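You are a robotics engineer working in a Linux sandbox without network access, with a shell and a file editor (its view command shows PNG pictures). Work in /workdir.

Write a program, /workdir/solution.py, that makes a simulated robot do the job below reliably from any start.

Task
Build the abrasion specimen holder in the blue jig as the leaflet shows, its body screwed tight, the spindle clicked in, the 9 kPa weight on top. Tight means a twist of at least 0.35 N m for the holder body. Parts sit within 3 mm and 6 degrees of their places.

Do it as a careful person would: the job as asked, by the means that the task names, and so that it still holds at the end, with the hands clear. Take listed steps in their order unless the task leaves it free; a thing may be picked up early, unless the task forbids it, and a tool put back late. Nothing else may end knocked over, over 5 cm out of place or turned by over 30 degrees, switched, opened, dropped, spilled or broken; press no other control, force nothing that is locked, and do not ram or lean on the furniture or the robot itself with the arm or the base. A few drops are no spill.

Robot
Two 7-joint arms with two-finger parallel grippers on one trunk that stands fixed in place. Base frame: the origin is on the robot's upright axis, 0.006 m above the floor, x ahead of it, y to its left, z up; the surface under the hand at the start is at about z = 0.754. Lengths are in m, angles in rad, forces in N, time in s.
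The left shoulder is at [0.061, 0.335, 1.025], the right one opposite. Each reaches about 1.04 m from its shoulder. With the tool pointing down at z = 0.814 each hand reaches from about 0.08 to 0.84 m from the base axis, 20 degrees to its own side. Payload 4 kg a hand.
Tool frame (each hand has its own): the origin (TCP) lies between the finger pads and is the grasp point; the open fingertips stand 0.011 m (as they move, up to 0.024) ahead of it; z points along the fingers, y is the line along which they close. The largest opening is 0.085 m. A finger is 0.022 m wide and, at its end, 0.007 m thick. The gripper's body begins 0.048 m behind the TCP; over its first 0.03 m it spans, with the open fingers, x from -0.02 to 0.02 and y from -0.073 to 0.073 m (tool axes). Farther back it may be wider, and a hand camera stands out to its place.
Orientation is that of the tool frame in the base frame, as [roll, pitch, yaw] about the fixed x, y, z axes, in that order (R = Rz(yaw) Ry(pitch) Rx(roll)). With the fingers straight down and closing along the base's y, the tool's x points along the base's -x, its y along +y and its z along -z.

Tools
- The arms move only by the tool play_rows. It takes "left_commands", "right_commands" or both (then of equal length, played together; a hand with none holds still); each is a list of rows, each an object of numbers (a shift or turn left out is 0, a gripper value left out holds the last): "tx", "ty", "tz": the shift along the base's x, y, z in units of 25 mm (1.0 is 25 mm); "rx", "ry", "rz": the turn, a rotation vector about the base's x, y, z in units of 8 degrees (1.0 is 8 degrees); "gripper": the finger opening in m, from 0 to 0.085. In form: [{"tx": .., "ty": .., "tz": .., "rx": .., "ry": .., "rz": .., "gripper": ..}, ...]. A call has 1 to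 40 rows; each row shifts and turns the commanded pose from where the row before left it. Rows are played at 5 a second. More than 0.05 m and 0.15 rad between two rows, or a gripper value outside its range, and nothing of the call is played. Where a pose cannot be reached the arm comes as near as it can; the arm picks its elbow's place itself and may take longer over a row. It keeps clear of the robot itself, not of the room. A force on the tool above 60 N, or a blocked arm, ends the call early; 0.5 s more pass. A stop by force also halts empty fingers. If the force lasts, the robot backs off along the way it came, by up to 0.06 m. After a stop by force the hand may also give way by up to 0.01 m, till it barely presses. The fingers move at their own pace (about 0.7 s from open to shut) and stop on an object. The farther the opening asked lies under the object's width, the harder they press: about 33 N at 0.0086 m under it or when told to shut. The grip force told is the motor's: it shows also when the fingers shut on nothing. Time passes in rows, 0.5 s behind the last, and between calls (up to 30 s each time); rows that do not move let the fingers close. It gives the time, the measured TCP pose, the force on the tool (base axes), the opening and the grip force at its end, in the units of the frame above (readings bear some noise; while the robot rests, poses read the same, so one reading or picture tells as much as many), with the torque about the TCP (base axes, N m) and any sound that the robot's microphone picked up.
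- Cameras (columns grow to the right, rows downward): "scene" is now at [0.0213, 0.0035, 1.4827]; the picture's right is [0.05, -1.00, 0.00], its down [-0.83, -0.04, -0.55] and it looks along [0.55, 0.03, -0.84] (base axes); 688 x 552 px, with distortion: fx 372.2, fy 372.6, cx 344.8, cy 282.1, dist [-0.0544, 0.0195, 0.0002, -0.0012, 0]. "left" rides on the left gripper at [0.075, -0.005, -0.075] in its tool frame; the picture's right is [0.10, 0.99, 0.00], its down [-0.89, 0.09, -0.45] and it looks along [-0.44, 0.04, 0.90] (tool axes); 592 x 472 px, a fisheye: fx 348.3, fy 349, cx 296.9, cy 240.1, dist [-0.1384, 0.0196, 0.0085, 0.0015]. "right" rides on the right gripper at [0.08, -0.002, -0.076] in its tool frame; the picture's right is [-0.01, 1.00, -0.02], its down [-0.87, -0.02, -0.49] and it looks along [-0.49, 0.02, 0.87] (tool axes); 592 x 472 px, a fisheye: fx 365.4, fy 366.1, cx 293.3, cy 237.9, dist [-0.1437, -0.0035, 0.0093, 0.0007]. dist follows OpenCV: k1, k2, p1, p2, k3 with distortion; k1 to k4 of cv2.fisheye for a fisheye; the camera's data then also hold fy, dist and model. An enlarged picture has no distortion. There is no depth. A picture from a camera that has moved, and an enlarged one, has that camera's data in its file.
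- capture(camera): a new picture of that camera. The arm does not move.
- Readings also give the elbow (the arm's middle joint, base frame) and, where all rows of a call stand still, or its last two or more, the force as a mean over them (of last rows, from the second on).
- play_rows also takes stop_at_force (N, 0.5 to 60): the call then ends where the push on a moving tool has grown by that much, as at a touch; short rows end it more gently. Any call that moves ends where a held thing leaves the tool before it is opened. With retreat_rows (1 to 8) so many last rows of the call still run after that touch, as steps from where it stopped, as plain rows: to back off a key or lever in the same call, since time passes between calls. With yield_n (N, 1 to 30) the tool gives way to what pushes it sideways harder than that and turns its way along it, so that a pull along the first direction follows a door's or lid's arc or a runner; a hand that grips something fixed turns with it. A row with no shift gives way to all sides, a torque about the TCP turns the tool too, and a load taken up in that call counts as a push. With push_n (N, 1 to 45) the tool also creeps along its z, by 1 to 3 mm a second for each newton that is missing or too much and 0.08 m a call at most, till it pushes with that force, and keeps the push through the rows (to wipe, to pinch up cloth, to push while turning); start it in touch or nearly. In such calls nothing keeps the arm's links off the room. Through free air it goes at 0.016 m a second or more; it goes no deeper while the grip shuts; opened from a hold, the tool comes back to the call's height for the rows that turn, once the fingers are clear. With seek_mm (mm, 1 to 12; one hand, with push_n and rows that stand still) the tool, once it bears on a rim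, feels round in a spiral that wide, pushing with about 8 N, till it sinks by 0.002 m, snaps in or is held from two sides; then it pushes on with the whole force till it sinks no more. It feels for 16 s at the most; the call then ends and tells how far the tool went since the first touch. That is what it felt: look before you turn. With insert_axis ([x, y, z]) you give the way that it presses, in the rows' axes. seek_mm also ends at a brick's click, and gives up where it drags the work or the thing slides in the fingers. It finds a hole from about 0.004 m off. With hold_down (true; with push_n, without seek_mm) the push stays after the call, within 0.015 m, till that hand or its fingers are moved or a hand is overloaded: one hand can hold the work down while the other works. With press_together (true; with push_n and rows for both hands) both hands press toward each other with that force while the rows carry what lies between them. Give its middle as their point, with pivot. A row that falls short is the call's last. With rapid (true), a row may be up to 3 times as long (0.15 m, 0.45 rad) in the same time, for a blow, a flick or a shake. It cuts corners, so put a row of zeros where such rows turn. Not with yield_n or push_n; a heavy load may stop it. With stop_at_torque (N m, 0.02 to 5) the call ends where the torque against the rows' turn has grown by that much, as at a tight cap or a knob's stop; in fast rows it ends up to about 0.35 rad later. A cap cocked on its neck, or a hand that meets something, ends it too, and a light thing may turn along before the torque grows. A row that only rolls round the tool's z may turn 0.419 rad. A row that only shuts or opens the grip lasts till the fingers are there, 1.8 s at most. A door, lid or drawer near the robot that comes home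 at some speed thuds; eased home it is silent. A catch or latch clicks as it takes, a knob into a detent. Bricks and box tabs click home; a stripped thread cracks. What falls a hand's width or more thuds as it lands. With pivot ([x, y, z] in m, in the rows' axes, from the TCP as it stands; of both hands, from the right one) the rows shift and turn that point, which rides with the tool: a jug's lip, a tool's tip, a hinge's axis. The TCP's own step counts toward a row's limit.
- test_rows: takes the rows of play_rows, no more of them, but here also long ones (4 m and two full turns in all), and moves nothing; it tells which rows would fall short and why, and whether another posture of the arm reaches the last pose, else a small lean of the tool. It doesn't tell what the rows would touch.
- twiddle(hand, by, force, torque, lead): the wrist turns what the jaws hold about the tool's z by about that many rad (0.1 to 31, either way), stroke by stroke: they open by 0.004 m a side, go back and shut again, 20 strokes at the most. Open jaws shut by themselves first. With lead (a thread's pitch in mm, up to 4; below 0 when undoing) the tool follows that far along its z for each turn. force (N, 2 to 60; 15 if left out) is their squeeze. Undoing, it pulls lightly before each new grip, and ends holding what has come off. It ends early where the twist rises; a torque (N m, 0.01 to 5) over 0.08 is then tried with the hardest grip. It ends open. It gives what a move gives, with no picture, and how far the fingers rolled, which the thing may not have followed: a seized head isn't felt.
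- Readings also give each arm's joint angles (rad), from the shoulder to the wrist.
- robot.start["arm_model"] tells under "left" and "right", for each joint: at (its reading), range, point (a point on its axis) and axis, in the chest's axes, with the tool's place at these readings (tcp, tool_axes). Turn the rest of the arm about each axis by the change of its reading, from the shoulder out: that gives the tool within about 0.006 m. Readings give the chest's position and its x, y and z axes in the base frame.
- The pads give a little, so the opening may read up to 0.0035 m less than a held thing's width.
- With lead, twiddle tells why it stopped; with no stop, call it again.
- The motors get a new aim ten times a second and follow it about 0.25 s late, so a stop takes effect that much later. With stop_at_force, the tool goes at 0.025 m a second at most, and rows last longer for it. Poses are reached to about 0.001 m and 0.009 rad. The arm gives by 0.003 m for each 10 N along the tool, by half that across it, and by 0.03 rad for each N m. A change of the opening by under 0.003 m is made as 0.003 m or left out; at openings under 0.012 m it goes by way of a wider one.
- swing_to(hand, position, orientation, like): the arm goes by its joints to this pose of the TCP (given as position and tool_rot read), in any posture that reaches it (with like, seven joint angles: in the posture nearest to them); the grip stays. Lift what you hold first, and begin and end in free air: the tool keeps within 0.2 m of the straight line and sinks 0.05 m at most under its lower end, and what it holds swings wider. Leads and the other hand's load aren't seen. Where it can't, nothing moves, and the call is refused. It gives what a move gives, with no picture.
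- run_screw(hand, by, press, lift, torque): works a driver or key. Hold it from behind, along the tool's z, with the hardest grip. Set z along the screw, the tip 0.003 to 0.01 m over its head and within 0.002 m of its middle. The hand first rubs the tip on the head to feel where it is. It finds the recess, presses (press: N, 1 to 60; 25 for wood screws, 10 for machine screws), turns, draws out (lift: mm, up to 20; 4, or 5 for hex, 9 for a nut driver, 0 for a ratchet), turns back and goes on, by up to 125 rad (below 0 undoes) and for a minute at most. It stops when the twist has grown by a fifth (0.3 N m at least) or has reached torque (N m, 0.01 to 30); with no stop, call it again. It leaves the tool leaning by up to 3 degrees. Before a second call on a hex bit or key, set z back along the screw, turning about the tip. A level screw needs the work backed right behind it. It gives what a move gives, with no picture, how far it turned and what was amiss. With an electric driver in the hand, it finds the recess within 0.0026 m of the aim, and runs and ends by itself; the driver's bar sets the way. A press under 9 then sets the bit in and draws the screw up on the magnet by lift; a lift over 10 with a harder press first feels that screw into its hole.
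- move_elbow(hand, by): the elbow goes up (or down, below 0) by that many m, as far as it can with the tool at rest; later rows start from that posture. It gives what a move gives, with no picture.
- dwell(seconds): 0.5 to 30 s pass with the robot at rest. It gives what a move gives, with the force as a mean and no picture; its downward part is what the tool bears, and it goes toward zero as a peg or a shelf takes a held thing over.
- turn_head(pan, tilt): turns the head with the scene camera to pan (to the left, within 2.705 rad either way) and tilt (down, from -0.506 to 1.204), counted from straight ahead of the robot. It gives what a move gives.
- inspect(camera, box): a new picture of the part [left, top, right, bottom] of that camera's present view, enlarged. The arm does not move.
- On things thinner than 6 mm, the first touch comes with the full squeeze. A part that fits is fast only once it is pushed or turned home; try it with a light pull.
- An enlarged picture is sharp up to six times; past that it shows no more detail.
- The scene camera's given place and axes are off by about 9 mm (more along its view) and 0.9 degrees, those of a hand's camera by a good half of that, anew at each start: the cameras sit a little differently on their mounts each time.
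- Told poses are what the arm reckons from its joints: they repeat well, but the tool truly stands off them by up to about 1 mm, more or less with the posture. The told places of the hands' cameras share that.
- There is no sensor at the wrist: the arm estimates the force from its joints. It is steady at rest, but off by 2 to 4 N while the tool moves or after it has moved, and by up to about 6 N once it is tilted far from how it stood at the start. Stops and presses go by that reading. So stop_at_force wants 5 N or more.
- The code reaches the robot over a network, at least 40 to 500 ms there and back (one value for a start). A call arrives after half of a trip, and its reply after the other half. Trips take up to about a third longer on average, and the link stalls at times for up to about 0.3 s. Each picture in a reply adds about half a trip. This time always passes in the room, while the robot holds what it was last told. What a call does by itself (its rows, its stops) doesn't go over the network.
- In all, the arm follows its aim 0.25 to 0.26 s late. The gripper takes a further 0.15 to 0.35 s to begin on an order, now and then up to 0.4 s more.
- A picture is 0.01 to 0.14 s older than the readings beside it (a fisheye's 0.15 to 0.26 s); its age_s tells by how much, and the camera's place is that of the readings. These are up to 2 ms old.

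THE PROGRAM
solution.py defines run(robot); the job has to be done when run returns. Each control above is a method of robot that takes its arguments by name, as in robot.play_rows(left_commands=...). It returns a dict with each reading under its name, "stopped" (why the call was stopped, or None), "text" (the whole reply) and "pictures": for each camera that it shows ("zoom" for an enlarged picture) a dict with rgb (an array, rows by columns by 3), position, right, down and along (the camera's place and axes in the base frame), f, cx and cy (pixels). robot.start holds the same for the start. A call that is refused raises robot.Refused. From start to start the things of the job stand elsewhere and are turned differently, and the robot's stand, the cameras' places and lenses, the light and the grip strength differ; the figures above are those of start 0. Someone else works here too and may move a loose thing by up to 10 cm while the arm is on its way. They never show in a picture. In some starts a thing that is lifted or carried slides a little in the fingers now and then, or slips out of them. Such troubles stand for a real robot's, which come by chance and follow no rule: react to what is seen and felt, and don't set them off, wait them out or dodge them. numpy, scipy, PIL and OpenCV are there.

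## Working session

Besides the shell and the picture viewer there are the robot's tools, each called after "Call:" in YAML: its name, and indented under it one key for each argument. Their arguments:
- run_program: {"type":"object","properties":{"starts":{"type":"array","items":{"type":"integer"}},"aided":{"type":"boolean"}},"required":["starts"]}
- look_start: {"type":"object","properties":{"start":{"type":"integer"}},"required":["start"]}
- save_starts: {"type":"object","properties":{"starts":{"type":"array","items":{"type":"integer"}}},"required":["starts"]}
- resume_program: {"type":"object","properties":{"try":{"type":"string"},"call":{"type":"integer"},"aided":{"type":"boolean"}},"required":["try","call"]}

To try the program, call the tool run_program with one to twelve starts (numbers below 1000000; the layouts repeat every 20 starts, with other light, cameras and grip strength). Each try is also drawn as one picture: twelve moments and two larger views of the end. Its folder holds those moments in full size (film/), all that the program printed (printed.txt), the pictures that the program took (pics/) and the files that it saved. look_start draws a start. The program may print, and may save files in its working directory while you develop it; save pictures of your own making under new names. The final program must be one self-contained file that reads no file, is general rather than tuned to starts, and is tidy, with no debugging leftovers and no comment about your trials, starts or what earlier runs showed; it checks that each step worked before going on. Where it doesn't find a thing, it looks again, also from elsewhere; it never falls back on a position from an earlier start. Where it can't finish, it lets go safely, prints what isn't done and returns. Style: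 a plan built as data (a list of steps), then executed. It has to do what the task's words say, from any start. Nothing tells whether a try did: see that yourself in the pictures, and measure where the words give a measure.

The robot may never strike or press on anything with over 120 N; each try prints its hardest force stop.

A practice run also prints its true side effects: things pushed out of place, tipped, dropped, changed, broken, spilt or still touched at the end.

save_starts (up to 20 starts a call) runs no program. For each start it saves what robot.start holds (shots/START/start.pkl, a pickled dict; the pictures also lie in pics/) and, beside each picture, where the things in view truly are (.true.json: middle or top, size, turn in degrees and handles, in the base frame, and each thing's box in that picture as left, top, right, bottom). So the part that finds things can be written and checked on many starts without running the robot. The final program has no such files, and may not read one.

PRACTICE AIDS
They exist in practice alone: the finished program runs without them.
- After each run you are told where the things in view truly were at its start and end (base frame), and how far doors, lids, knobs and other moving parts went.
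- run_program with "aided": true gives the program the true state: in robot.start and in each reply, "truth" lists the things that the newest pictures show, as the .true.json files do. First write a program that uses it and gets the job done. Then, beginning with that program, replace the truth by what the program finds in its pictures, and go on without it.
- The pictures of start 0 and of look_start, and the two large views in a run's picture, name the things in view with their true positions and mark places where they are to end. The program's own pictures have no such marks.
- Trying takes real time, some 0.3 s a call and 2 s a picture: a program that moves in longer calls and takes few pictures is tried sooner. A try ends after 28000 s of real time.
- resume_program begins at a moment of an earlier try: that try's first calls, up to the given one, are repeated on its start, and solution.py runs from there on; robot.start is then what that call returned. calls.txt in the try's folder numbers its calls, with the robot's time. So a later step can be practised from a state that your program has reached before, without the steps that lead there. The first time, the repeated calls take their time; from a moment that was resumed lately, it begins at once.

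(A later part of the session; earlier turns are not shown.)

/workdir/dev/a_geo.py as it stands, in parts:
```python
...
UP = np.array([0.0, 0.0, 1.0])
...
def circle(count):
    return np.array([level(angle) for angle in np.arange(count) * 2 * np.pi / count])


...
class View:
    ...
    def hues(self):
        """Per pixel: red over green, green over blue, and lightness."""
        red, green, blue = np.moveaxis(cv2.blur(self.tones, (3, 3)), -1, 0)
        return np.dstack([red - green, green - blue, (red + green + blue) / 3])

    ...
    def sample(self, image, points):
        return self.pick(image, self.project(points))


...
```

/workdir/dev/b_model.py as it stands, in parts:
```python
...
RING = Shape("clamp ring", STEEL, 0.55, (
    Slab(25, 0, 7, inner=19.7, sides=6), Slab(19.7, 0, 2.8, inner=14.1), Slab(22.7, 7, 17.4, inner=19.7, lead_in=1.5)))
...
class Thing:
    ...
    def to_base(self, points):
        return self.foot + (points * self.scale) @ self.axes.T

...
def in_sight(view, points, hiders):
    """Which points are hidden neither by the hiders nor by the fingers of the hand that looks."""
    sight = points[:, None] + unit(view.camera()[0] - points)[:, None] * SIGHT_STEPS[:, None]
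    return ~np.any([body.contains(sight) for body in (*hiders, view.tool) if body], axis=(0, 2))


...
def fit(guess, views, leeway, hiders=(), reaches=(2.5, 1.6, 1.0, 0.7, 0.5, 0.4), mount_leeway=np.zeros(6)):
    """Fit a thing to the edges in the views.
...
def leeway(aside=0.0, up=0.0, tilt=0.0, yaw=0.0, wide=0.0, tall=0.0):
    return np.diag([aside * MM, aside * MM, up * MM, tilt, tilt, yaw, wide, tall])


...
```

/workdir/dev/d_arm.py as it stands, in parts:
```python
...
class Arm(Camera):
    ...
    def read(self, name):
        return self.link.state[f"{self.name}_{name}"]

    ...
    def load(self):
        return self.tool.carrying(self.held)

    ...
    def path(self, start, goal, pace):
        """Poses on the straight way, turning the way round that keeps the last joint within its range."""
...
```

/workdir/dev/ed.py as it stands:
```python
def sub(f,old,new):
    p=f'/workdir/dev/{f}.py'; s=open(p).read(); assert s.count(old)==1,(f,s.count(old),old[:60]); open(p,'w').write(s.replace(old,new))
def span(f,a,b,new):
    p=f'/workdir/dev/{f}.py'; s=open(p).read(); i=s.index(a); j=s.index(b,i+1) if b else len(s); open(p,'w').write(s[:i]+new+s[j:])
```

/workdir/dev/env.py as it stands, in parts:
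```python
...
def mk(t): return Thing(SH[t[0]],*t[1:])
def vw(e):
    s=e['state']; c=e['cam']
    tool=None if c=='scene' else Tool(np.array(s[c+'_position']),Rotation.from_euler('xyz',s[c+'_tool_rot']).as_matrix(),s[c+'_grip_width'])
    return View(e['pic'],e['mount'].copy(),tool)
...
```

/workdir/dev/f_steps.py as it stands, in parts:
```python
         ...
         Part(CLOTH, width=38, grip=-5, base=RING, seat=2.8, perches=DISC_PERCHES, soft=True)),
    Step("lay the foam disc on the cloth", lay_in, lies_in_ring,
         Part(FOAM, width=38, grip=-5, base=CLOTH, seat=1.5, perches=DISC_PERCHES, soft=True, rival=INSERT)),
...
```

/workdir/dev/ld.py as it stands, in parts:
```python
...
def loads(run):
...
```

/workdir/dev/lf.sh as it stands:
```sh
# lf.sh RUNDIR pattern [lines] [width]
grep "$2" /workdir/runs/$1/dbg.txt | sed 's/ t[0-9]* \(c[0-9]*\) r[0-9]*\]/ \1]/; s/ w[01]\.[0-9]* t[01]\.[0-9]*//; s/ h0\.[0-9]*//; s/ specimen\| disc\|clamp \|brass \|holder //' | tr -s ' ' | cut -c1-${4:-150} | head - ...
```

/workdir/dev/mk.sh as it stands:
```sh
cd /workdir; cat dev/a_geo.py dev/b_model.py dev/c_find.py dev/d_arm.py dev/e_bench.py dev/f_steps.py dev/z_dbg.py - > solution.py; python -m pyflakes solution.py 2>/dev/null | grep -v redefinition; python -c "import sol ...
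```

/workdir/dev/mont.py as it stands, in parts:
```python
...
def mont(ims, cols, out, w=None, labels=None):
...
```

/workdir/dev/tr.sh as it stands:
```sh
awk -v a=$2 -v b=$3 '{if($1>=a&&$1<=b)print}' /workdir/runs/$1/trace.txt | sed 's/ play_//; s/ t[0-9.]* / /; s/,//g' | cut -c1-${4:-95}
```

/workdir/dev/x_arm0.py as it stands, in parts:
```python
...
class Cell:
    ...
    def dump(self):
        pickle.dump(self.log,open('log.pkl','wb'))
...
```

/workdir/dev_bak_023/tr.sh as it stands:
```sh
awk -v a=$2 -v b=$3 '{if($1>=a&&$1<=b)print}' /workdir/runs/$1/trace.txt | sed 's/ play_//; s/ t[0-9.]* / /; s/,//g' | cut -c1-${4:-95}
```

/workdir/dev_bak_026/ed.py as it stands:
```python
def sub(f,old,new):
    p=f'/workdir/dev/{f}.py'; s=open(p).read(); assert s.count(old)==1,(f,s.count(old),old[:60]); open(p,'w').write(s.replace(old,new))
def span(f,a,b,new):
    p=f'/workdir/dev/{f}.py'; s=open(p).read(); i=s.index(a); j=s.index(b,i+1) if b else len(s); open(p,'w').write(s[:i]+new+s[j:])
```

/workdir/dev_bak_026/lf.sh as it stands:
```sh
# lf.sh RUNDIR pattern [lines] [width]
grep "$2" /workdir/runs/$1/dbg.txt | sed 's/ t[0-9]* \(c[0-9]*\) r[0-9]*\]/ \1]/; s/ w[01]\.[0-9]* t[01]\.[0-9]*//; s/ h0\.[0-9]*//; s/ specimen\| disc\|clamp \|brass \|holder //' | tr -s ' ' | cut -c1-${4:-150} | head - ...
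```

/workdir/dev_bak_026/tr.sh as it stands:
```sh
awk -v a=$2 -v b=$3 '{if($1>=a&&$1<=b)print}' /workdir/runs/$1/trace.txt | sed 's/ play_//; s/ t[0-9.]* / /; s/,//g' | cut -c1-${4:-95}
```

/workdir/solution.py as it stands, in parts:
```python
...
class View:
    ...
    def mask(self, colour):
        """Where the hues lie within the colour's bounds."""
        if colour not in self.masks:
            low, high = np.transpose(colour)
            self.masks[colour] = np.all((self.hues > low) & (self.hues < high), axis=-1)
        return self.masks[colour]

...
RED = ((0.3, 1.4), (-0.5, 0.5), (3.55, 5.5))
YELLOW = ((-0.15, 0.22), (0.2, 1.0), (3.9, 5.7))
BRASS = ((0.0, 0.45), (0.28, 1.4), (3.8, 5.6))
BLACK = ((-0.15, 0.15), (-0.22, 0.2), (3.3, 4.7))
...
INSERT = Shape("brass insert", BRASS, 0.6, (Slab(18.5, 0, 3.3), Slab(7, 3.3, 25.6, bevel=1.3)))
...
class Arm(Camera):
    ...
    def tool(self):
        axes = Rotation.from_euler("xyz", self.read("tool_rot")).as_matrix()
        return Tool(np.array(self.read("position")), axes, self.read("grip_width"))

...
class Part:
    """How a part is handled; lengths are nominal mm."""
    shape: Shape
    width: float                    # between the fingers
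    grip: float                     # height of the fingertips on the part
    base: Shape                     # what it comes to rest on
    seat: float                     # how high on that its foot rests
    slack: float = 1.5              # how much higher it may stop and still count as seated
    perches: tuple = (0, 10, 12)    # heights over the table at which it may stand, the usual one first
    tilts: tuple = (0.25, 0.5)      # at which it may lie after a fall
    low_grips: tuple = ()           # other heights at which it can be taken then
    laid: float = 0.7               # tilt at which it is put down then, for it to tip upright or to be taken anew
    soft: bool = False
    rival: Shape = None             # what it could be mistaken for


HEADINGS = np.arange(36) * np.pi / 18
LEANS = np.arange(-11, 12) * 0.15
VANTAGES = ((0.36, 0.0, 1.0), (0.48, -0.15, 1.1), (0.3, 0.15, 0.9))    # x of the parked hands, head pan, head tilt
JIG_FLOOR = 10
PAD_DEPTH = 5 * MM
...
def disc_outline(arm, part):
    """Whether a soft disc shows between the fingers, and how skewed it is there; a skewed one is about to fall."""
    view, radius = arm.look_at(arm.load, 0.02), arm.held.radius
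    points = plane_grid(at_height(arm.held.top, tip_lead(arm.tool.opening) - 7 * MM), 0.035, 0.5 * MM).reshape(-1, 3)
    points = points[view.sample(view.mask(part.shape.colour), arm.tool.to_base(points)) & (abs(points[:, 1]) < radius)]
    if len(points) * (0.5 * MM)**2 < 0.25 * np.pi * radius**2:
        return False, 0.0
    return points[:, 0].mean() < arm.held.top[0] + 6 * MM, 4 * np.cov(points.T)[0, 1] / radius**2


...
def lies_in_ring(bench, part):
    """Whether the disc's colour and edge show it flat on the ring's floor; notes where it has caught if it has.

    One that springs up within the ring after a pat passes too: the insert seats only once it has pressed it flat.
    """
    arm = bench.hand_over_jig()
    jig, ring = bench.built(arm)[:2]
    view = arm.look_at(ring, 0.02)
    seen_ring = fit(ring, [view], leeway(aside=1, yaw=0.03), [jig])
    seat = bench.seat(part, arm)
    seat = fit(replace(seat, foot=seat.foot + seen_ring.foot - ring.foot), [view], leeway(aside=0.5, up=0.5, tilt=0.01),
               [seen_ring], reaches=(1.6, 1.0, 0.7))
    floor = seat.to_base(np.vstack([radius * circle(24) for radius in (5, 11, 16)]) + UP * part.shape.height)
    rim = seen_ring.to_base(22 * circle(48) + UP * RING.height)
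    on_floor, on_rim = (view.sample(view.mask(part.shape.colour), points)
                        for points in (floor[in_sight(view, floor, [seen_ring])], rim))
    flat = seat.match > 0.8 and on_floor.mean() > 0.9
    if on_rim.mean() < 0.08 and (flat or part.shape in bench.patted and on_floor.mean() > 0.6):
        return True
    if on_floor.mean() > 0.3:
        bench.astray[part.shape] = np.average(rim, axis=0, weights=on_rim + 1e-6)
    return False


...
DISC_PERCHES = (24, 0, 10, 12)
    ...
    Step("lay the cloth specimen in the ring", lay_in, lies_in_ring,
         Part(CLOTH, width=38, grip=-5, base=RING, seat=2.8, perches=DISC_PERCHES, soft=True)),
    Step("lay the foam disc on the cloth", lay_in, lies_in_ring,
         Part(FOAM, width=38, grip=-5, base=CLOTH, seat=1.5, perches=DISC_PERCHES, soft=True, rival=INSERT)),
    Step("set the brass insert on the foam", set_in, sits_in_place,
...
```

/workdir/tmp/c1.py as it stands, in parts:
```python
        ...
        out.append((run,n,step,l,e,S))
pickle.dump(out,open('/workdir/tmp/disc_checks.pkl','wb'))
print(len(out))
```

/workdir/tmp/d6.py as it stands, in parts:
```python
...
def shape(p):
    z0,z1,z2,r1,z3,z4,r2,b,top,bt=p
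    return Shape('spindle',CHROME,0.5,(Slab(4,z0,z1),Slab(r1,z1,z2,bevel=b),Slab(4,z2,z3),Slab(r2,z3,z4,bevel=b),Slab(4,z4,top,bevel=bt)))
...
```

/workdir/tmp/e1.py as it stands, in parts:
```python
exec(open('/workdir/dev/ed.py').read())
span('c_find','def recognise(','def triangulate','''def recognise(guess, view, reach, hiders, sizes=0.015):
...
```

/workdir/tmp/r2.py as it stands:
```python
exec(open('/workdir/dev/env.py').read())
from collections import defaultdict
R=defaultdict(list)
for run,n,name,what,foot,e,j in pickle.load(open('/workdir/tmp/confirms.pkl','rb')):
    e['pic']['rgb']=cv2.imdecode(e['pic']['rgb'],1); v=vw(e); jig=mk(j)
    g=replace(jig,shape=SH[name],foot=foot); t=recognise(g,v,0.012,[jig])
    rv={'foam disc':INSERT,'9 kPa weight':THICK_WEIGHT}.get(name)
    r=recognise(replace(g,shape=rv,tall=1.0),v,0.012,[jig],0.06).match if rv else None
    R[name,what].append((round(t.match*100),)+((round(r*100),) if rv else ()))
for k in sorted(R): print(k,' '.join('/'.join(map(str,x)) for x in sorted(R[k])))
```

```bash
cd /workdir && cat > tmp/r4.py <<'E'
exec(open('/workdir/dev/env.py').read())
import re,os
out=[]
for d in sorted(glob.glob('/workdir/runs/01[79]_start*')+glob.glob('/workdir/runs/02[23]_start*')+glob.glob('/workdir/runs/028_start*')):
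    run=os.path.basename(d)
    L=loads(run); P={e['n']:e for e in L if 'pic' in e}
    for e in L:
        if e.get('tag')=='inhand' and e['thing'][0]=='foam disc' and e['n'] in P:
            p=dict(P[e['n']]); p['pic']=dict(p['pic'],rgb=cv2.imencode('.png',p['pic']['rgb'])[1]); out.append((run,e['thing'],p))
pickle.dump(out,open('/workdir/tmp/foam_held.pkl','wb'))
ims=[];labs=[]
for run,t,e in out:
    e['pic']['rgb']=cv2.imdecode(e['pic']['rgb'],1); v=vw(e); t=mk(t)
    pts=t.to_base(np.vstack([r*circle(24) for r in (4,9,14)])+UP*3); h=v.sample(v.hues,pts)
    ims.append(v.rgb[...,::-1]); labs.append(f'{run[1:3]}_{run[-2:]} %.2f %.2f'%tuple(np.percentile(h[:,1],[10,50])))
mont(ims[:40],8,'/workdir/tmp/a.png',200,labs[:40])
E
python tmp/r4.py
```

```text
(no output)
```

View /workdir/tmp/a.png

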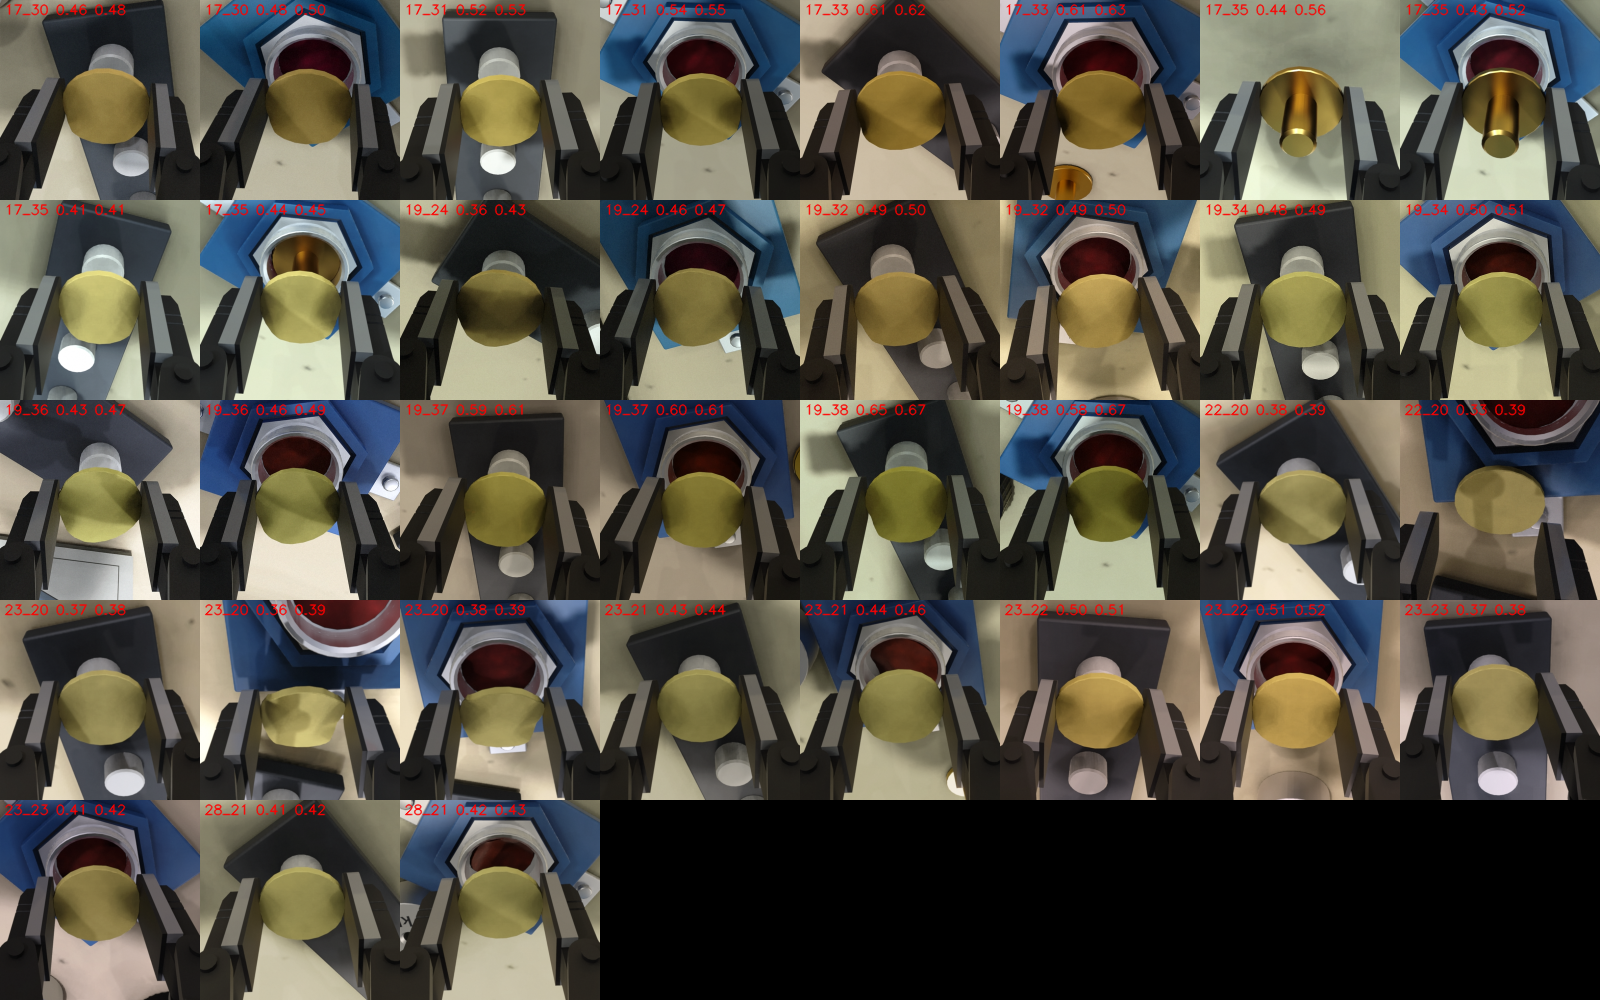

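```bash
cd /workdir && python - <<'E'
exec(open('/workdir/dev/env.py').read())
o=[]
for run,n,step,l,e,S in pickle.load(open('/workdir/tmp/disc_checks.pkl','rb')):
    if 'foam disc on' not in step or 'True' not in l[:12]: continue
    jig=mk(S['jig']); off=S['offsets'][e['cam']]; v=vw(e)
    ring=fit(replace(jig,shape=RING,foot=jig.foot+off),[v],leeway(aside=1,yaw=0.03),[replace(jig,foot=jig.foot+off)])
    floor=ring.to_base(np.vstack([r*circle(24) for r in (5,11,16)])+UP*7.3); floor=floor[in_sight(v,floor,[ring])]
    rim=ring.to_base(22*circle(48)+UP*RING.height)
    o.append('%s %.2f/%.2f rim %.2f'%(run[-2:],*np.percentile(v.sample(v.hues,floor)[:,1],[10,50]),np.percentile(v.sample(v.hues,rim)[:,1],92)))
print('; '.join(o))
o=[]
for run,t,e in pickle.load(open('/workdir/tmp/foam_held.pkl','rb')):
    e['pic']['rgb']=cv2.imdecode(e['pic']['rgb'],1); v=vw(e); H,W=v.rgb.shape[:2]
    o.append('%.2f'%np.percentile(v.hues[int(H*.8):,int(W*.4):int(W*.6),1],90))
print(' '.join(o))
E
```

```text
30 0.48/0.50 rim -0.03; 31 0.52/0.55 rim 0.00; 33 0.59/0.63 rim 0.00; 24 0.43/0.47 rim 0.03; 32 0.49/0.51 rim 0.07; 34 0.49/0.51 rim 0.06; 36 0.43/0.46 rim -0.04; 37 0.60/0.61 rim 0.06; 38 0.64/0.66 rim 0.03; 20 0.39/0.41 rim -0.04; 21 0.44/0.45 rim 0.04; 22 0.51/0.54 rim -0.00; 23 0.40/0.43 rim -0.07
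0.12 0.11 0.04 0.12 0.13 0.75 0.13 0.12 0.12 0.12 0.17 0.17 0.22 0.28 0.08 0.22 0.01 0.08 0.08 0.14 0.17 0.15 0.13 0.22 -0.01 0.14 0.14 0.16 0.17 0.05 0.18 -0.02 0.06 0.13 0.12
```

```bash
cd /workdir && grep -n "tint\|DEEP_YELLOW" dev/*.py; python - <<'E'
exec(open('dev/ed.py').read())
sub('b_model','''YELLOW = ((-0.15, 0.22), (0.2, 1.0), (3.9, 5.7))
''','''YELLOW = ((-0.15, 0.22), (0.1, 1.0), (3.9, 5.7))
DEEP_YELLOW = ((-0.15, 0.28), (0.25, 1.0), (3.8, 5.7))
''')
sub('e_bench','''    soft: bool = False
    rival: Shape = None             # what it could be mistaken for
''','''    rival: Shape = None             # what it could be mistaken for
    tint: tuple = None              # of a soft disc, which bends in the grip and is known by its colour there

    @property
    def soft(self):
        return self.tint is not None
''')
sub('f_steps','view.sample(view.mask(part.shape.colour), arm.tool.to_base(points))','view.sample(view.mask(part.tint), arm.tool.to_base(points))')
sub('f_steps','''    on_floor, on_rim = (view.sample(view.mask(part.shape.colour), points)''','''    on_floor, on_rim = (view.sample(view.mask(part.tint), points)''')
sub('f_steps','perches=DISC_PERCHES, soft=True)','perches=DISC_PERCHES, tint=RED)')
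sub('f_steps','perches=DISC_PERCHES, soft=True, rival=INSERT)','perches=DISC_PERCHES, rival=INSERT, tint=DEEP_YELLOW)')
E
python - <<'E'
exec(open('/workdir/dev/env.py').read())
a=[]
for run,t,e in pickle.load(open('/workdir/tmp/foam_held.pkl','rb')):
    e['pic']['rgb']=cv2.imdecode(e['pic']['rgb'],1); v=vw(e); t=mk(t)
    a.append(np.median(v.sample(v.hues,t.to_base(np.vstack([r*circle(24) for r in (4,9,14)])+UP*3)),axis=0))
print(np.min(a,0),np.max(a,0))
E
timeout 400 python tmp/r2.py | grep "^('foam"; sh dev/mk.sh </dev/null; wc solution.py
```

```text
[0.0251 0.3761 4.393 ] [0.2122 0.668  5.2347]
('foam disc', 'brass insert') 41/75 42/85 43/73 43/87 47/88 52/39 52/75 55/87 58/80 58/87 59/87 60/87 60/87 62/91 63/87 63/88 64/88 65/88 65/89 68/72 72/79 81/88 84/88 84/89 89/90 90/91 90/91
('foam disc', 'clamp ring') 47/44 51/34 51/37 52/40 57/36 74/51 82/56 97/55
('foam disc', 'foam disc') 23/25 80/48 94/51 95/59 95/60 96/48 96/54 96/55 96/58 97/54 97/55 97/56 97/57 97/58 97/58 97/58 97/58 97/60 98/29 98/38 98/56 98/60 98/61 99/58
('foam disc', 'label') 34/47
('foam disc', 'label feeder') 25/20
('foam disc', 'none') 6/4 31/37 32/38 35/32 35/53 36/36 36/40 38/42 39/37 40/29 40/44 40/45 41/36 44/36 46/48 47/45 49/39 51/56
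 1825  9860 88526 solution.py
```

Call:
run_program:
  starts: [45,46,47,48,49,51,53,55]
  aided: true

```text
start 45: the program ran to its end; ended at 686 s after 423 calls; force stops 0; side effects: none; picture: runs/030_start45/film.png
truly, at the start (base frame, m): clamp ring middle [0.412, 0.021, 0.73], turned -14.0 degrees; cloth specimen middle [0.668, 0.043, 0.745], turned -97.0 degrees; foam disc middle [0.676, 0.102, 0.746], turned -97.0 degrees; brass insert middle [0.379, -0.082, 0.734], turned 108.0 degrees; thin loading weight middle [0.626, -0.262, 0.732], turned -102.0 degrees; holder body middle [0.646, -0.081, 0.74], turned -16.0 degrees; holder spindle middle [0.64, -0.012, 0.78], turned -80.0 degrees; label middle [0.573, 0.348, 0.794], turned -96.0 degrees; label feeder middle [0.614, 0.344, 0.758], turned -96.0 degrees; thick loading weight middle [0.448, -0.335, 0.737], turned -44.0 degrees; disc stand middle [0.67, 0.054, 0.736], turned -97.0 degrees; blue mailer right lid wing middle [0.621, 0.459, 0.723], turned to 0.0 degrees (shut 90.0, open 0.0); steel wash pot middle [0.878, 0.205, 0.779], turned -52.0 degrees; blue mailer right back ear middle [0.558, 0.511, 0.723], turned to 0.0 degrees (shut 90.0, open 0.0); blue mailer right inner wall middle [0.452, 0.519, 0.723], turned to 0.0 degrees (shut 90.0, open 0.0); leaflet middle [0.835, -0.168, 0.849], turned -101.0 degrees
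truly, at the end (base frame, m): clamp ring middle [0.556, -0.114, 0.739], turned -36.0 degrees; thin loading weight middle [0.556, -0.114, 0.839], turned -81.0 degrees; holder body middle [0.556, -0.114, 0.759], turned 1.0 degrees; holder spindle middle [0.556, -0.114, 0.812], turned -85.0 degrees; label middle [0.573, 0.348, 0.794], turned -96.0 degrees; thick loading weight middle [0.448, -0.335, 0.737], turned -44.0 degrees; blue mailer right inner wall middle [0.452, 0.519, 0.723], turned to 0.0 degrees (shut 90.0, open 0.0); blue mailer right wall top middle [0.475, 0.54, 0.723], turned to 0.0 degrees (shut 90.0, open 0.0); blue mailer right outer wall middle [0.498, 0.562, 0.723], turned to -0.0 degrees (shut 90.0, open 0.0); blue mailer right front ear middle [0.45, 0.625, 0.723], turned to -0.0 degrees (shut 90.0, open 0.0); blue mailer right back ear middle [0.558, 0.511, 0.723], turned to 0.0 degrees (shut 90.0, open 0.0)
truly, parts that move: blue mailer right lid wing turns from 90 (shut) to 0 (open) degrees: 0 at the start, 0 to 0 on the way, 0 at the end; blue mailer right back ear turns from 90 (shut) to 0 (open) degrees: 0 at the start, 0 to 0 on the way, 0 at the end; blue mailer right inner wall turns from 90 (shut) to 0 (open) degrees: 0 at the start, 0 to 0 on the way, 0 at the end; blue mailer right wall top turns from 90 (shut) to 0 (open) degrees: 0 at the start, 0 to 0 on the way, 0 at the end; blue mailer right outer wall turns from 90 (shut) to 0 (open) degrees: -0 at the start, -0 to -0 on the way, -0 at the end; blue mailer right front ear turns from 90 (shut) to 0 (open) degrees: -0 at the start, -0 to -0 on the way, -0 at the end; blue mailer tuck flap turns from 90 (shut) to 0 (open) degrees: -0 at the start, -0 to -0 on the way, -0 at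 the end
While trying to lay the cloth specimen in the ring: the cloth specimen is not seen between the fingers.
The holder is built.

start 46: the program ran to its end; ended at 693 s after 399 calls; force stops 0; side effects: none; picture: runs/030_start46/film.png
truly, at the start (base frame, m): clamp ring middle [0.267, 0.023, 0.658], turned 25.0 degrees; cloth specimen middle [0.333, 0.234, 0.673], turned -67.0 degrees; foam disc middle [0.309, 0.289, 0.674], turned -67.0 degrees; brass insert middle [0.215, 0.244, 0.662], turned -118.0 degrees; thin loading weight middle [0.263, 0.101, 0.66], turned 162.0 degrees; holder body middle [0.487, 0.119, 0.668], turned 167.0 degrees; holder spindle middle [0.351, 0.191, 0.713], turned -46.0 degrees; conical flask middle [0.528, 0.51, 0.717], turned 45.0 degrees; thick loading weight middle [0.348, -0.116, 0.664], turned -128.0 degrees; leaflet middle [0.658, 0.12, 0.772], turned -82.0 degrees; label middle [0.32, 0.506, 0.719], turned -83.0 degrees; label feeder middle [0.359, 0.511, 0.685], turned -83.0 degrees; blue mailer right inner wall middle [0.392, 0.648, 0.651], turned to 0.0 degrees (shut 90.0, open 0.0); leaflet middle [0.62, 0.818, 0.772], turned -83.0 degrees; blue mailer right wall top middle [0.371, 0.669, 0.651], turned to 0.0 degrees (shut 90.0, open 0.0); disc stand middle [0.328, 0.244, 0.664], turned -67.0 degrees
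truly, at the end (base frame, m): clamp ring middle [0.403, 0.088, 0.668], turned 38.0 degrees; cloth specimen middle [0.403, 0.087, 0.663], turned -103.0 degrees; foam disc middle [0.402, 0.087, 0.665], turned -107.0 degrees; brass insert middle [0.215, 0.244, 0.662], turned -118.0 degrees; thin loading weight middle [0.263, 0.101, 0.66], turned 162.0 degrees; holder body middle [0.487, 0.119, 0.668], turned 167.0 degrees; holder spindle middle [0.351, 0.191, 0.713], turned -46.0 degrees; label middle [0.32, 0.506, 0.719], turned -83.0 degrees; label feeder middle [0.359, 0.511, 0.685], turned -83.0 degrees; conical flask middle [0.528, 0.51, 0.717], turned 45.0 degrees
truly, parts that move: blue mailer right inner wall turns from 90 (shut) to 0 (open) degrees: 0 at the start, 0 to 0 on the way, 0 at the end; blue mailer right wall top turns from 90 (shut) to 0 (open) degrees: 0 at the start, 0 to 0 on the way, 0 at the end; blue mailer right front ear turns from 90 (shut) to 0 (open) degrees: -0 at the start, -0 to -0 on the way, -0 at the end; blue mailer right outer wall turns from 90 (shut) to 0 (open) degrees: -0 at the start, -0 to -0 on the way, -0 at the end
While trying to seat the clamp ring in the jig: the hand did not get to its place.
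While trying to seat the clamp ring in the jig: the hand did not get to its place.
While trying to set the brass insert on the foam: the hand did not get to its place.
While trying to set the brass insert on the foam: the hand did not get to its place.
While trying to set the brass insert on the foam: the hand did not get to its place.
While trying to set the brass insert on the foam: the hand did not get to its place.
While trying to set the brass insert on the foam: the hand did not get to its place.
While trying to set the brass insert on the foam: the hand did not get to its place.
While trying to set the brass insert on the foam: the hand did not get to its place.
While trying to set the brass insert on the foam: the hand did not get to its place.
Not done: set the brass insert on the foam; set the holder body on the ring; screw the holder body tight; stand the spindle in the body; click the spindle home; put the 9 kPa weight on the spindle.

start 47: the program ran to its end; ended at 612 s after 391 calls; force stops 0; side effects: none; picture: runs/030_start47/film.png
truly, at the start (base frame, m): clamp ring middle [0.636, -0.217, 0.685], turned -80.0 degrees; cloth specimen middle [0.592, 0.172, 0.7], turned -65.0 degrees; foam disc middle [0.565, 0.228, 0.701], turned -65.0 degrees; brass insert middle [0.398, 0.134, 0.689], turned 81.0 degrees; thin loading weight middle [0.659, 0.032, 0.687], turned 93.0 degrees; holder body middle [0.467, 0.108, 0.695], turned -43.0 degrees; holder spindle middle [0.595, 0.118, 0.736], turned -28.0 degrees; disc stand middle [0.587, 0.182, 0.691], turned -65.0 degrees; thick loading weight middle [0.533, -0.285, 0.691], turned -22.0 degrees; label middle [0.478, 0.441, 0.747], turned -82.0 degrees; label feeder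 middle [0.517, 0.447, 0.712], turned -82.0 degrees; steel wash pot middle [0.675, 0.42, 0.733], turned 38.0 degrees; small spray bottle middle [0.793, -0.249, 0.782], turned 45.0 degrees; leaflet middle [0.819, 0.07, 0.801], turned -90.0 degrees
truly, at the end (base frame, m): clamp ring middle [0.579, -0.048, 0.695], turned -82.0 degrees; thin loading weight middle [0.579, -0.048, 0.795], turned 73.0 degrees; holder body middle [0.579, -0.048, 0.714], turned -53.0 degrees; holder spindle middle [0.579, -0.048, 0.768], turned -37.0 degrees; label middle [0.478, 0.441, 0.747], turned -82.0 degrees; label feeder middle [0.517, 0.447, 0.712], turned -82.0 degrees; blue mailer right inner wall middle [0.435, 0.613, 0.678], turned to 0.0 degrees (shut 90.0, open 0.0); blue mailer right front ear middle [0.333, 0.63, 0.678], turned to -0.0 degrees (shut 90.0, open 0.0); blue mailer right wall top middle [0.419, 0.638, 0.678], turned to 0.0 degrees (shut 90.0, open 0.0)
truly, parts that move: blue mailer right inner wall turns from 90 (shut) to 0 (open) degrees: 0 at the start, 0 to 0 on the way, 0 at the end; blue mailer right front ear turns from 90 (shut) to 0 (open) degrees: -0 at the start, -0 to -0 on the way, -0 at the end; blue mailer right wall top turns from 90 (shut) to 0 (open) degrees: 0 at the start, 0 to 0 on the way, 0 at the end
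While trying to seat the clamp ring in the jig: the clamp ring is not where it was seen.
The holder is built.

start 48: the program ran to its end; ended at 612 s after 413 calls; force stops 0; side effects: none; picture: runs/030_start48/film.png
truly, at the start (base frame, m): clamp ring middle [0.503, -0.249, 0.801], turned 51.0 degrees; cloth specimen middle [0.481, 0.074, 0.816], turned -133.0 degrees; foam disc middle [0.524, 0.12, 0.817], turned -133.0 degrees; brass insert middle [0.275, -0.328, 0.805], turned -91.0 degrees; thin loading weight middle [0.385, -0.227, 0.802], turned 133.0 degrees; holder body middle [0.34, 0.044, 0.811], turned 18.0 degrees; holder spindle middle [0.448, 0.038, 0.857], turned -133.0 degrees; lab bottle middle [0.438, -0.436, 0.866], turned 33.0 degrees; thick loading weight middle [0.355, -0.356, 0.807], turned -132.0 degrees; disc stand middle [0.489, 0.082, 0.807], turned -133.0 degrees; label middle [0.52, 0.395, 0.87], turned -99.0 degrees; leaflet middle [0.762, -0.114, 0.93], turned -109.0 degrees; label feeder middle [0.564, 0.388, 0.831], turned -99.0 degrees
truly, at the end (base frame, m): clamp ring middle [0.47, -0.125, 0.81], turned 80.0 degrees; thin loading weight middle [0.471, -0.126, 0.913], turned 153.0 degrees; holder body middle [0.47, -0.125, 0.83], turned -157.0 degrees; holder spindle middle [0.47, -0.125, 0.885], turned -142.0 degrees; lab bottle middle [0.438, -0.436, 0.866], turned 33.0 degrees; label middle [0.52, 0.395, 0.87], turned -99.0 degrees; thick loading weight middle [0.355, -0.356, 0.807], turned -132.0 degrees; label feeder middle [0.564, 0.388, 0.831], turned -99.0 degrees; blue mailer right front ear middle [0.449, 0.618, 0.794], turned to -0.0 degrees (shut 90.0, open 0.0)
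truly, parts that move: blue mailer right front ear turns from 90 (shut) to 0 (open) degrees: -0 at the start, -0 to -0 on the way, -0 at the end
While trying to set the brass insert on the foam: the brass insert is not where it was seen.
The holder is built.

start 49: the program ran to its end; ended at 607 s after 403 calls; force stops 0; side effects: none; picture: runs/030_start49/film.png
truly, at the start (base frame, m): clamp ring middle [0.375, 0.104, 0.726], turned 39.0 degrees; cloth specimen middle [0.563, -0.078, 0.74], turned -90.0 degrees; foam disc middle [0.563, -0.013, 0.741], turned -90.0 degrees; brass insert middle [0.321, -0.218, 0.73], turned 78.0 degrees; thin loading weight middle [0.35, -0.052, 0.728], turned -177.0 degrees; holder body middle [0.333, -0.133, 0.736], turned 48.0 degrees; holder spindle middle [0.544, -0.131, 0.774], turned -74.0 degrees; leaflet middle [0.743, -0.228, 0.845], turned -101.0 degrees; label middle [0.428, 0.305, 0.79], turned -92.0 degrees; label feeder middle [0.469, 0.304, 0.754], turned -92.0 degrees; thick loading weight middle [0.342, -0.361, 0.733], turned -129.0 degrees; steel wash pot middle [0.768, 0.143, 0.775], turned 31.0 degrees; disc stand middle [0.563, -0.066, 0.732], turned -90.0 degrees; blue mailer right front ear middle [0.437, 0.45, 0.72], turned to -0.0 degrees (shut 90.0, open 0.0); blue mailer right inner wall middle [0.542, 0.468, 0.72], turned to 0.0 degrees (shut 90.0, open 0.0)
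truly, at the end (base frame, m): clamp ring middle [0.444, -0.143, 0.735], turned 27.0 degrees; thin loading weight middle [0.443, -0.143, 0.831], turned 173.0 degrees; holder body middle [0.444, -0.143, 0.754], turned -111.0 degrees; holder spindle middle [0.444, -0.143, 0.805], turned -74.0 degrees; label middle [0.428, 0.305, 0.79], turned -92.0 degrees; thick loading weight middle [0.342, -0.361, 0.733], turned -129.0 degrees; blue mailer front wall middle [0.351, 0.516, 0.72], turned to 0.0 degrees (shut 90.0, open 0.0); blue mailer right front ear middle [0.437, 0.45, 0.72], turned to -0.0 degrees (shut 90.0, open 0.0); label feeder middle [0.469, 0.304, 0.754], turned -92.0 degrees; blue mailer middle [0.4, 0.579, 0.72], turned -38.0 degrees; blue mailer right outer wall middle [0.493, 0.506, 0.72], turned to -0.0 degrees (shut 90.0, open 0.0); blue mailer right wall top middle [0.517, 0.487, 0.72], turned to 0.0 degrees (shut 90.0, open 0.0); blue mailer left front ear middle [0.266, 0.584, 0.72], turned to -0.0 degrees (shut 90.0, open 0.0); blue mailer right inner wall middle [0.542, 0.468, 0.72], turned to 0.0 degrees (shut 90.0, open 0.0); blue mailer left outer wall middle [0.307, 0.651, 0.72], turned to -0.0 degrees (shut 90.0, open 0.0); blue mailer back wall middle [0.449, 0.642, 0.72], turned to -0.0 degrees (shut 90.0, open 0.0)
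truly, parts that move: blue mailer right front ear turns from 90 (shut) to 0 (open) degrees: -0 at the start, -0 to -0 on the way, -0 at the end; blue mailer right inner wall turns from 90 (shut) to 0 (open) degrees: 0 at the start, 0 to 0 on the way, 0 at the end; blue mailer front wall turns from 90 (shut) to 0 (open) degrees: 0 at the start, 0 to 0 on the way, 0 at the end; blue mailer right outer wall turns from 90 (shut) to 0 (open) degrees: -0 at the start, -0 to -0 on the way, -0 at the end; blue mailer right wall top turns from 90 (shut) to 0 (open) degrees: 0 at the start, 0 to 0 on the way, 0 at the end; blue mailer left front ear turns from 90 (shut) to 0 (open) degrees: -0 at the start, -0 to -0 on the way, -0 at the end; blue mailer left outer wall turns from 90 (shut) to 0 (open) degrees: -0 at the start, -0 to -0 on the way, -0 at the end; blue mailer back wall turns from 90 (shut) to 0 (open) degrees: -0 at the start, -0 to -0 on the way, -0 at the end
The holder is built.

start 51: the program ran to its end; ended at 648 s after 460 calls; force stops 0; side effects: none; picture: runs/030_start51/film.png
truly, at the start (base frame, m): clamp ring middle [0.312, -0.231, 0.671], turned 45.0 degrees; cloth specimen middle [0.495, -0.08, 0.685], turned -133.0 degrees; foam disc middle [0.535, -0.038, 0.686], turned -133.0 degrees; brass insert middle [0.304, -0.002, 0.675], turned 50.0 degrees; thin loading weight middle [0.379, -0.088, 0.672], turned 36.0 degrees; holder body middle [0.314, -0.383, 0.681], turned 173.0 degrees; holder spindle middle [0.464, -0.113, 0.724], turned -133.0 degrees; reagent jar middle [0.661, -0.574, 0.726], turned -31.0 degrees; leaflet middle [0.678, -0.244, 0.791], turned -110.0 degrees; label middle [0.481, 0.253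, 0.736], turned -105.0 degrees; disc stand middle [0.503, -0.072, 0.676], turned -133.0 degrees; label feeder middle [0.521, 0.243, 0.699], turned -105.0 degrees; conical flask middle [0.67, 0.149, 0.733], turned -165.0 degrees; thick loading weight middle [0.251, -0.431, 0.679], turned -76.0 degrees; crease tester load arm middle [0.934, -0.441, 1.026], turned to 90.0 degrees (shut 0.0, open 90.0)
truly, at the end (base frame, m): clamp ring middle [0.388, -0.222, 0.68], turned 14.0 degrees; thin loading weight middle [0.388, -0.223, 0.777], turned 16.0 degrees; holder body middle [0.388, -0.222, 0.699], turned 126.0 degrees; holder spindle middle [0.388, -0.222, 0.751], turned -146.0 degrees; thick loading weight middle [0.251, -0.431, 0.679], turned -76.0 degrees; label middle [0.481, 0.253, 0.736], turned -105.0 degrees; blue mailer right front ear middle [0.47, 0.459, 0.664], turned to -0.0 degrees (shut 90.0, open 0.0); blue mailer front wall middle [0.424, 0.559, 0.664], turned to 0.0 degrees (shut 90.0, open 0.0); blue mailer right outer wall middle [0.546, 0.483, 0.664], turned to -0.0 degrees (shut 90.0, open 0.0); blue mailer middle [0.498, 0.592, 0.664], turned -66.0 degrees; blue mailer right wall top middle [0.559, 0.454, 0.664], turned to 0.0 degrees (shut 90.0, open 0.0); blue mailer left front ear middle [0.38, 0.66, 0.664], turned to -0.0 degrees (shut 90.0, open 0.0); label feeder middle [0.521, 0.243, 0.699], turned -105.0 degrees; blue mailer right inner wall middle [0.572, 0.425, 0.664], turned to 0.0 degrees (shut 90.0, open 0.0)
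truly, parts that move: crease tester load arm turns from 0 (shut) to 90 (open) degrees: 90 at the start, 90 to 90 on the way, 90 at the end; blue mailer right front ear turns from 90 (shut) to 0 (open) degrees: -0 at the start, -0 to -0 on the way, -0 at the end; blue mailer front wall turns from 90 (shut) to 0 (open) degrees: 0 at the start, 0 to 0 on the way, 0 at the end; blue mailer right outer wall turns from 90 (shut) to 0 (open) degrees: -0 at the start, -0 to -0 on the way, -0 at the end; blue mailer right wall top turns from 90 (shut) to 0 (open) degrees: 0 at the start, 0 to 0 on the way, 0 at the end; blue mailer left front ear turns from 90 (shut) to 0 (open) degrees: -0 at the start, -0 to -0 on the way, -0 at the end; blue mailer right inner wall turns from 90 (shut) to 0 (open) degrees: 0 at the start, 0 to 0 on the way, 0 at the end
While trying to set the brass insert on the foam: the brass insert is not where it was seen.
The holder is built.

start 53: the program ran to its end; ended at 587 s after 407 calls; force stops 0; side effects: none; picture: runs/030_start53/film.png
truly, at the start (base frame, m): clamp ring middle [0.313, -0.12, 0.826], turned -163.0 degrees; cloth specimen middle [0.488, 0.091, 0.842], turned -119.0 degrees; foam disc middle [0.521, 0.151, 0.843], turned -119.0 degrees; brass insert middle [0.38, -0.146, 0.83], turned -176.0 degrees; thin loading weight middle [0.353, -0.025, 0.828], turned 107.0 degrees; holder body middle [0.435, -0.275, 0.837], turned -50.0 degrees; holder spindle middle [0.462, 0.044, 0.884], turned -119.0 degrees; disc stand middle [0.494, 0.102, 0.832], turned -119.0 degrees; thick loading weight middle [0.359, -0.383, 0.833], turned -152.0 degrees; leaflet middle [0.734, -0.174, 0.954], turned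 -107.0 degrees; label middle [0.584, 0.381, 0.895], turned -103.0 degrees; label feeder middle [0.627, 0.371, 0.856], turned -103.0 degrees
truly, at the end (base frame, m): clamp ring middle [0.497, -0.14, 0.836], turned -163.0 degrees; cloth specimen middle [0.488, 0.091, 0.842], turned -119.0 degrees; foam disc middle [0.522, 0.15, 0.843], turned -115.0 degrees; brass insert middle [0.38, -0.146, 0.83], turned -176.0 degrees; thin loading weight middle [0.353, -0.025, 0.828], turned 107.0 degrees; holder body middle [0.435, -0.275, 0.837], turned -50.0 degrees; holder spindle middle [0.462, 0.044, 0.884], turned -119.0 degrees; thick loading weight middle [0.359, -0.383, 0.833], turned -152.0 degrees; label middle [0.584, 0.381, 0.895], turned -103.0 degrees; blue mailer right inner wall middle [0.471, 0.553, 0.819], turned to 0.0 degrees (shut 90.0, open 0.0); blue mailer right wall top middle [0.497, 0.574, 0.819], turned to 0.0 degrees (shut 90.0, open 0.0); blue mailer right outer wall middle [0.523, 0.596, 0.819], turned to -0.0 degrees (shut 90.0, open 0.0); label feeder middle [0.627, 0.371, 0.856], turned -103.0 degrees; blue mailer right back ear middle [0.584, 0.537, 0.819], turned to 0.0 degrees (shut 90.0, open 0.0); blue mailer right front ear middle [0.476, 0.667, 0.819], turned to -0.0 degrees (shut 90.0, open 0.0)
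truly, parts that move: blue mailer right inner wall turns from 90 (shut) to 0 (open) degrees: 0 at the start, 0 to 0 on the way, 0 at the end; blue mailer right wall top turns from 90 (shut) to 0 (open) degrees: 0 at the start, 0 to 0 on the way, 0 at the end; blue mailer right outer wall turns from 90 (shut) to 0 (open) degrees: -0 at the start, -0 to -0 on the way, -0 at the end; blue mailer right back ear turns from 90 (shut) to 0 (open) degrees: 0 at the start, 0 to 0 on the way, 0 at the end; blue mailer right front ear turns from 90 (shut) to 0 (open) degrees: -0 at the start, -0 to -0 on the way, -0 at the end; blue mailer right lid wing turns from 90 (shut) to 0 (open) degrees: 0 at the start, 0 to 0 on the way, 0 at the end; blue mailer tuck flap turns from 90 (shut) to 0 (open) degrees: -0 at the start, -0 to -0 on the way, -0 at the end
While trying to lay the cloth specimen in the ring: the cloth specimen is not seen between the fingers.
While trying to lay the cloth specimen in the ring: the cloth specimen is not seen between the fingers.
While trying to lay the cloth specimen in the ring: the cloth specimen is not seen between the fingers.
While trying to lay the cloth specimen in the ring: the cloth specimen is not seen between the fingers.
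While trying to lay the cloth specimen in the ring: the cloth specimen is not seen between the fingers.
While trying to lay the cloth specimen in the ring: the cloth specimen is not seen between the fingers.
While trying to lay the cloth specimen in the ring: the cloth specimen is not seen between the fingers.
While trying to lay the cloth specimen in the ring: the cloth specimen is not seen between the fingers.
Not done: lay the cloth specimen in the ring; lay the foam disc on the cloth; set the brass insert on the foam; set the holder body on the ring; screw the holder body tight; stand the spindle in the body; click the spindle home; put the 9 kPa weight on the spindle.

start 55: the program ran to its end; ended at 570 s after 404 calls; force stops 0; side effects: none; picture: runs/030_start55/film.png
truly, at the start (base frame, m): clamp ring middle [0.639, -0.077, 0.725], turned -83.0 degrees; cloth specimen middle [0.527, 0.193, 0.739], turned -113.0 degrees; foam disc middle [0.551, 0.248, 0.74], turned -113.0 degrees; brass insert middle [0.425, 0.127, 0.729], turned 0.0 degrees; thin loading weight middle [0.613, -0.251, 0.726], turned 19.0 degrees; holder body middle [0.644, 0.037, 0.734], turned 90.0 degrees; holder spindle middle [0.509, 0.149, 0.777], turned -113.0 degrees; thick loading weight middle [0.518, -0.293, 0.732], turned -57.0 degrees; disc stand middle [0.532, 0.203, 0.73], turned -113.0 degrees; label middle [0.473, 0.461, 0.79], turned -84.0 degrees; label feeder middle [0.514, 0.466, 0.753], turned -84.0 degrees
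truly, at the end (base frame, m): clamp ring middle [0.557, -0.04, 0.734], turned -85.0 degrees; thin loading weight middle [0.558, -0.04, 0.83], turned 59.0 degrees; holder body middle [0.557, -0.04, 0.753], turned 28.0 degrees; holder spindle middle [0.557, -0.04, 0.804], turned -123.0 degrees; label middle [0.473, 0.461, 0.79], turned -84.0 degrees; label feeder middle [0.514, 0.466, 0.753], turned -84.0 degrees
truly, parts that move: blue mailer right inner wall turns from 90 (shut) to 0 (open) degrees: 0 at the start, 0 to 0 on the way, 0 at the end; blue mailer right front ear turns from 90 (shut) to 0 (open) degrees: -0 at the start, -0 to -0 on the way, -0 at the end; blue mailer right wall top turns from 90 (shut) to 0 (open) degrees: 0 at the start, 0 to 0 on the way, 0 at the end
While trying to put the 9 kPa weight on the spindle: the 9 kPa weight is not where it was seen.
The holder is built.
```

```bash
cd /workdir; sh dev/lf.sh 030_start53 "SETB\|grasp\|measure\|outline\|call\|calib" 16 170; n=$(grep -m1 "measure cloth" runs/030_start53/dbg.txt | sed 's/\[\([0-9]*\).*/\1/'); sh dev/tr.sh 030_start53 $n $((n+12)) 100
```

```text
[11 c2] == calibrate the hands on the jig
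[36 c5] call {'stop_at_force': 7} ['stopped in row 27 (right hand): force']
[36 c5] calib right jig m0.80 at [ 497.1 -140.2 827.4] tilt 0.0 yaw 1.343 mount [-1.1 -5.7 -2.3 -8.11 7.36 7.25]
[65 c9] call {'stop_at_force': 7} ['stopped in row 35 (left hand): force']
[65 c9] calib left jig m0.75 at [ 496.9 -140.1 827.5] tilt 0.0 yaw 1.341 mount [-0.71 -0.48 13.16 -6.77 -6.31 3.59]
[99 c19] grasp right roll -1.75 lean 0.00 at 12 awk 0.15 
[104 c20] measure ring m0.82 at [ 313.4 -119.7 817.6] tilt 0.0 err [0.4 0.3 0.1] ttilt 0
[104 c20] grasp right roll -1.75 lean 0.00 at 12 awk 0.16 
[124 c21] call {'stop_at_force': 7} ['stopped in row 11 (right hand): force']
[134 c23] grasp left roll 1.43 lean 0.00 at -0 awk 0.08 ['STRIKES foam']
[139 c24] measure cloth m0.84 at [521.3 152.2 843.6] tilt 2.2 err [33.3 61.3 2.3] ttilt 0
[139 c25] grasp left roll 1.60 lean 0.03 at -0 awk 0.07 ['STRIKES foam']
[150 c25] outline False 0.00
[150 c25] SETBACK the cloth is not seen between the fingers ['lay_in', 'fetch', 'see_in_hand']
[151 c25] outline False 0.00
[168 c27] grasp right roll 0.24 lean 0.03 at -0 awk 0.13 ['STRIKES foam']
140 l 5 [520.6 152.8 869.8] [-3.136 0.004 1.224] F [0.9 0.6 0.1] g 0.0552 q [0.36 0.62 -0.01 1.6 0.0
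141 l 2 [520.7 152.7 870.0] [-3.136 0.004 1.224] F [0.9 0.6 0.1] g 0.0552 q [0.36 0.62 -0.01 1.6 0.0
142 l 2 [521.2 152.8 869.7] [-3.136 0.004 1.224] F [-0.1 1.2 0.0] g 0.0552 q [0.36 0.62 -0.01 1.6 0.
143 l 2 [521.1 152.8 869.7] [-3.136 0.004 1.224] F [-0.1 1.2 0.0] g 0.0552 q [0.36 0.62 -0.01 1.6 0.
144 l 2 [521.1 151.7 869.7] [-3.136 0.004 1.224] F [-0.3 1.2 -0.1] g 0.0552 q [0.36 0.62 -0.01 1.59 
145 l 2 [521.1 151.7 869.6] [-3.136 0.004 1.224] F [-0.3 1.1 -0.1] g 0.0452 q [0.36 0.62 -0.01 1.59 
146 l 11 [521.3 151.6 860.7] [-3.136 0.004 1.224] F [0.7 0.7 -0.2] g 0.0452 q [0.36 0.63 -0.01 1.6 0
147 l 2 [521.3 151.5 860.8] [-3.136 0.004 1.224] F [0.6 0.7 -0.1] g 0.0424 q [0.36 0.63 -0.01 1.6 0.
148 l 2 [521.3 151.5 860.8] [-3.136 0.004 1.224] F [0.6 0.7 -0.2] g 0.0392 q [0.36 0.63 -0.01 1.6 0.
149 l 7 [521.8 150.6 869.3] [-3.136 0.004 1.224] F [0.9 0.1 -0.6] g 0.0392 q [0.36 0.62 -0.01 1.59 0
```

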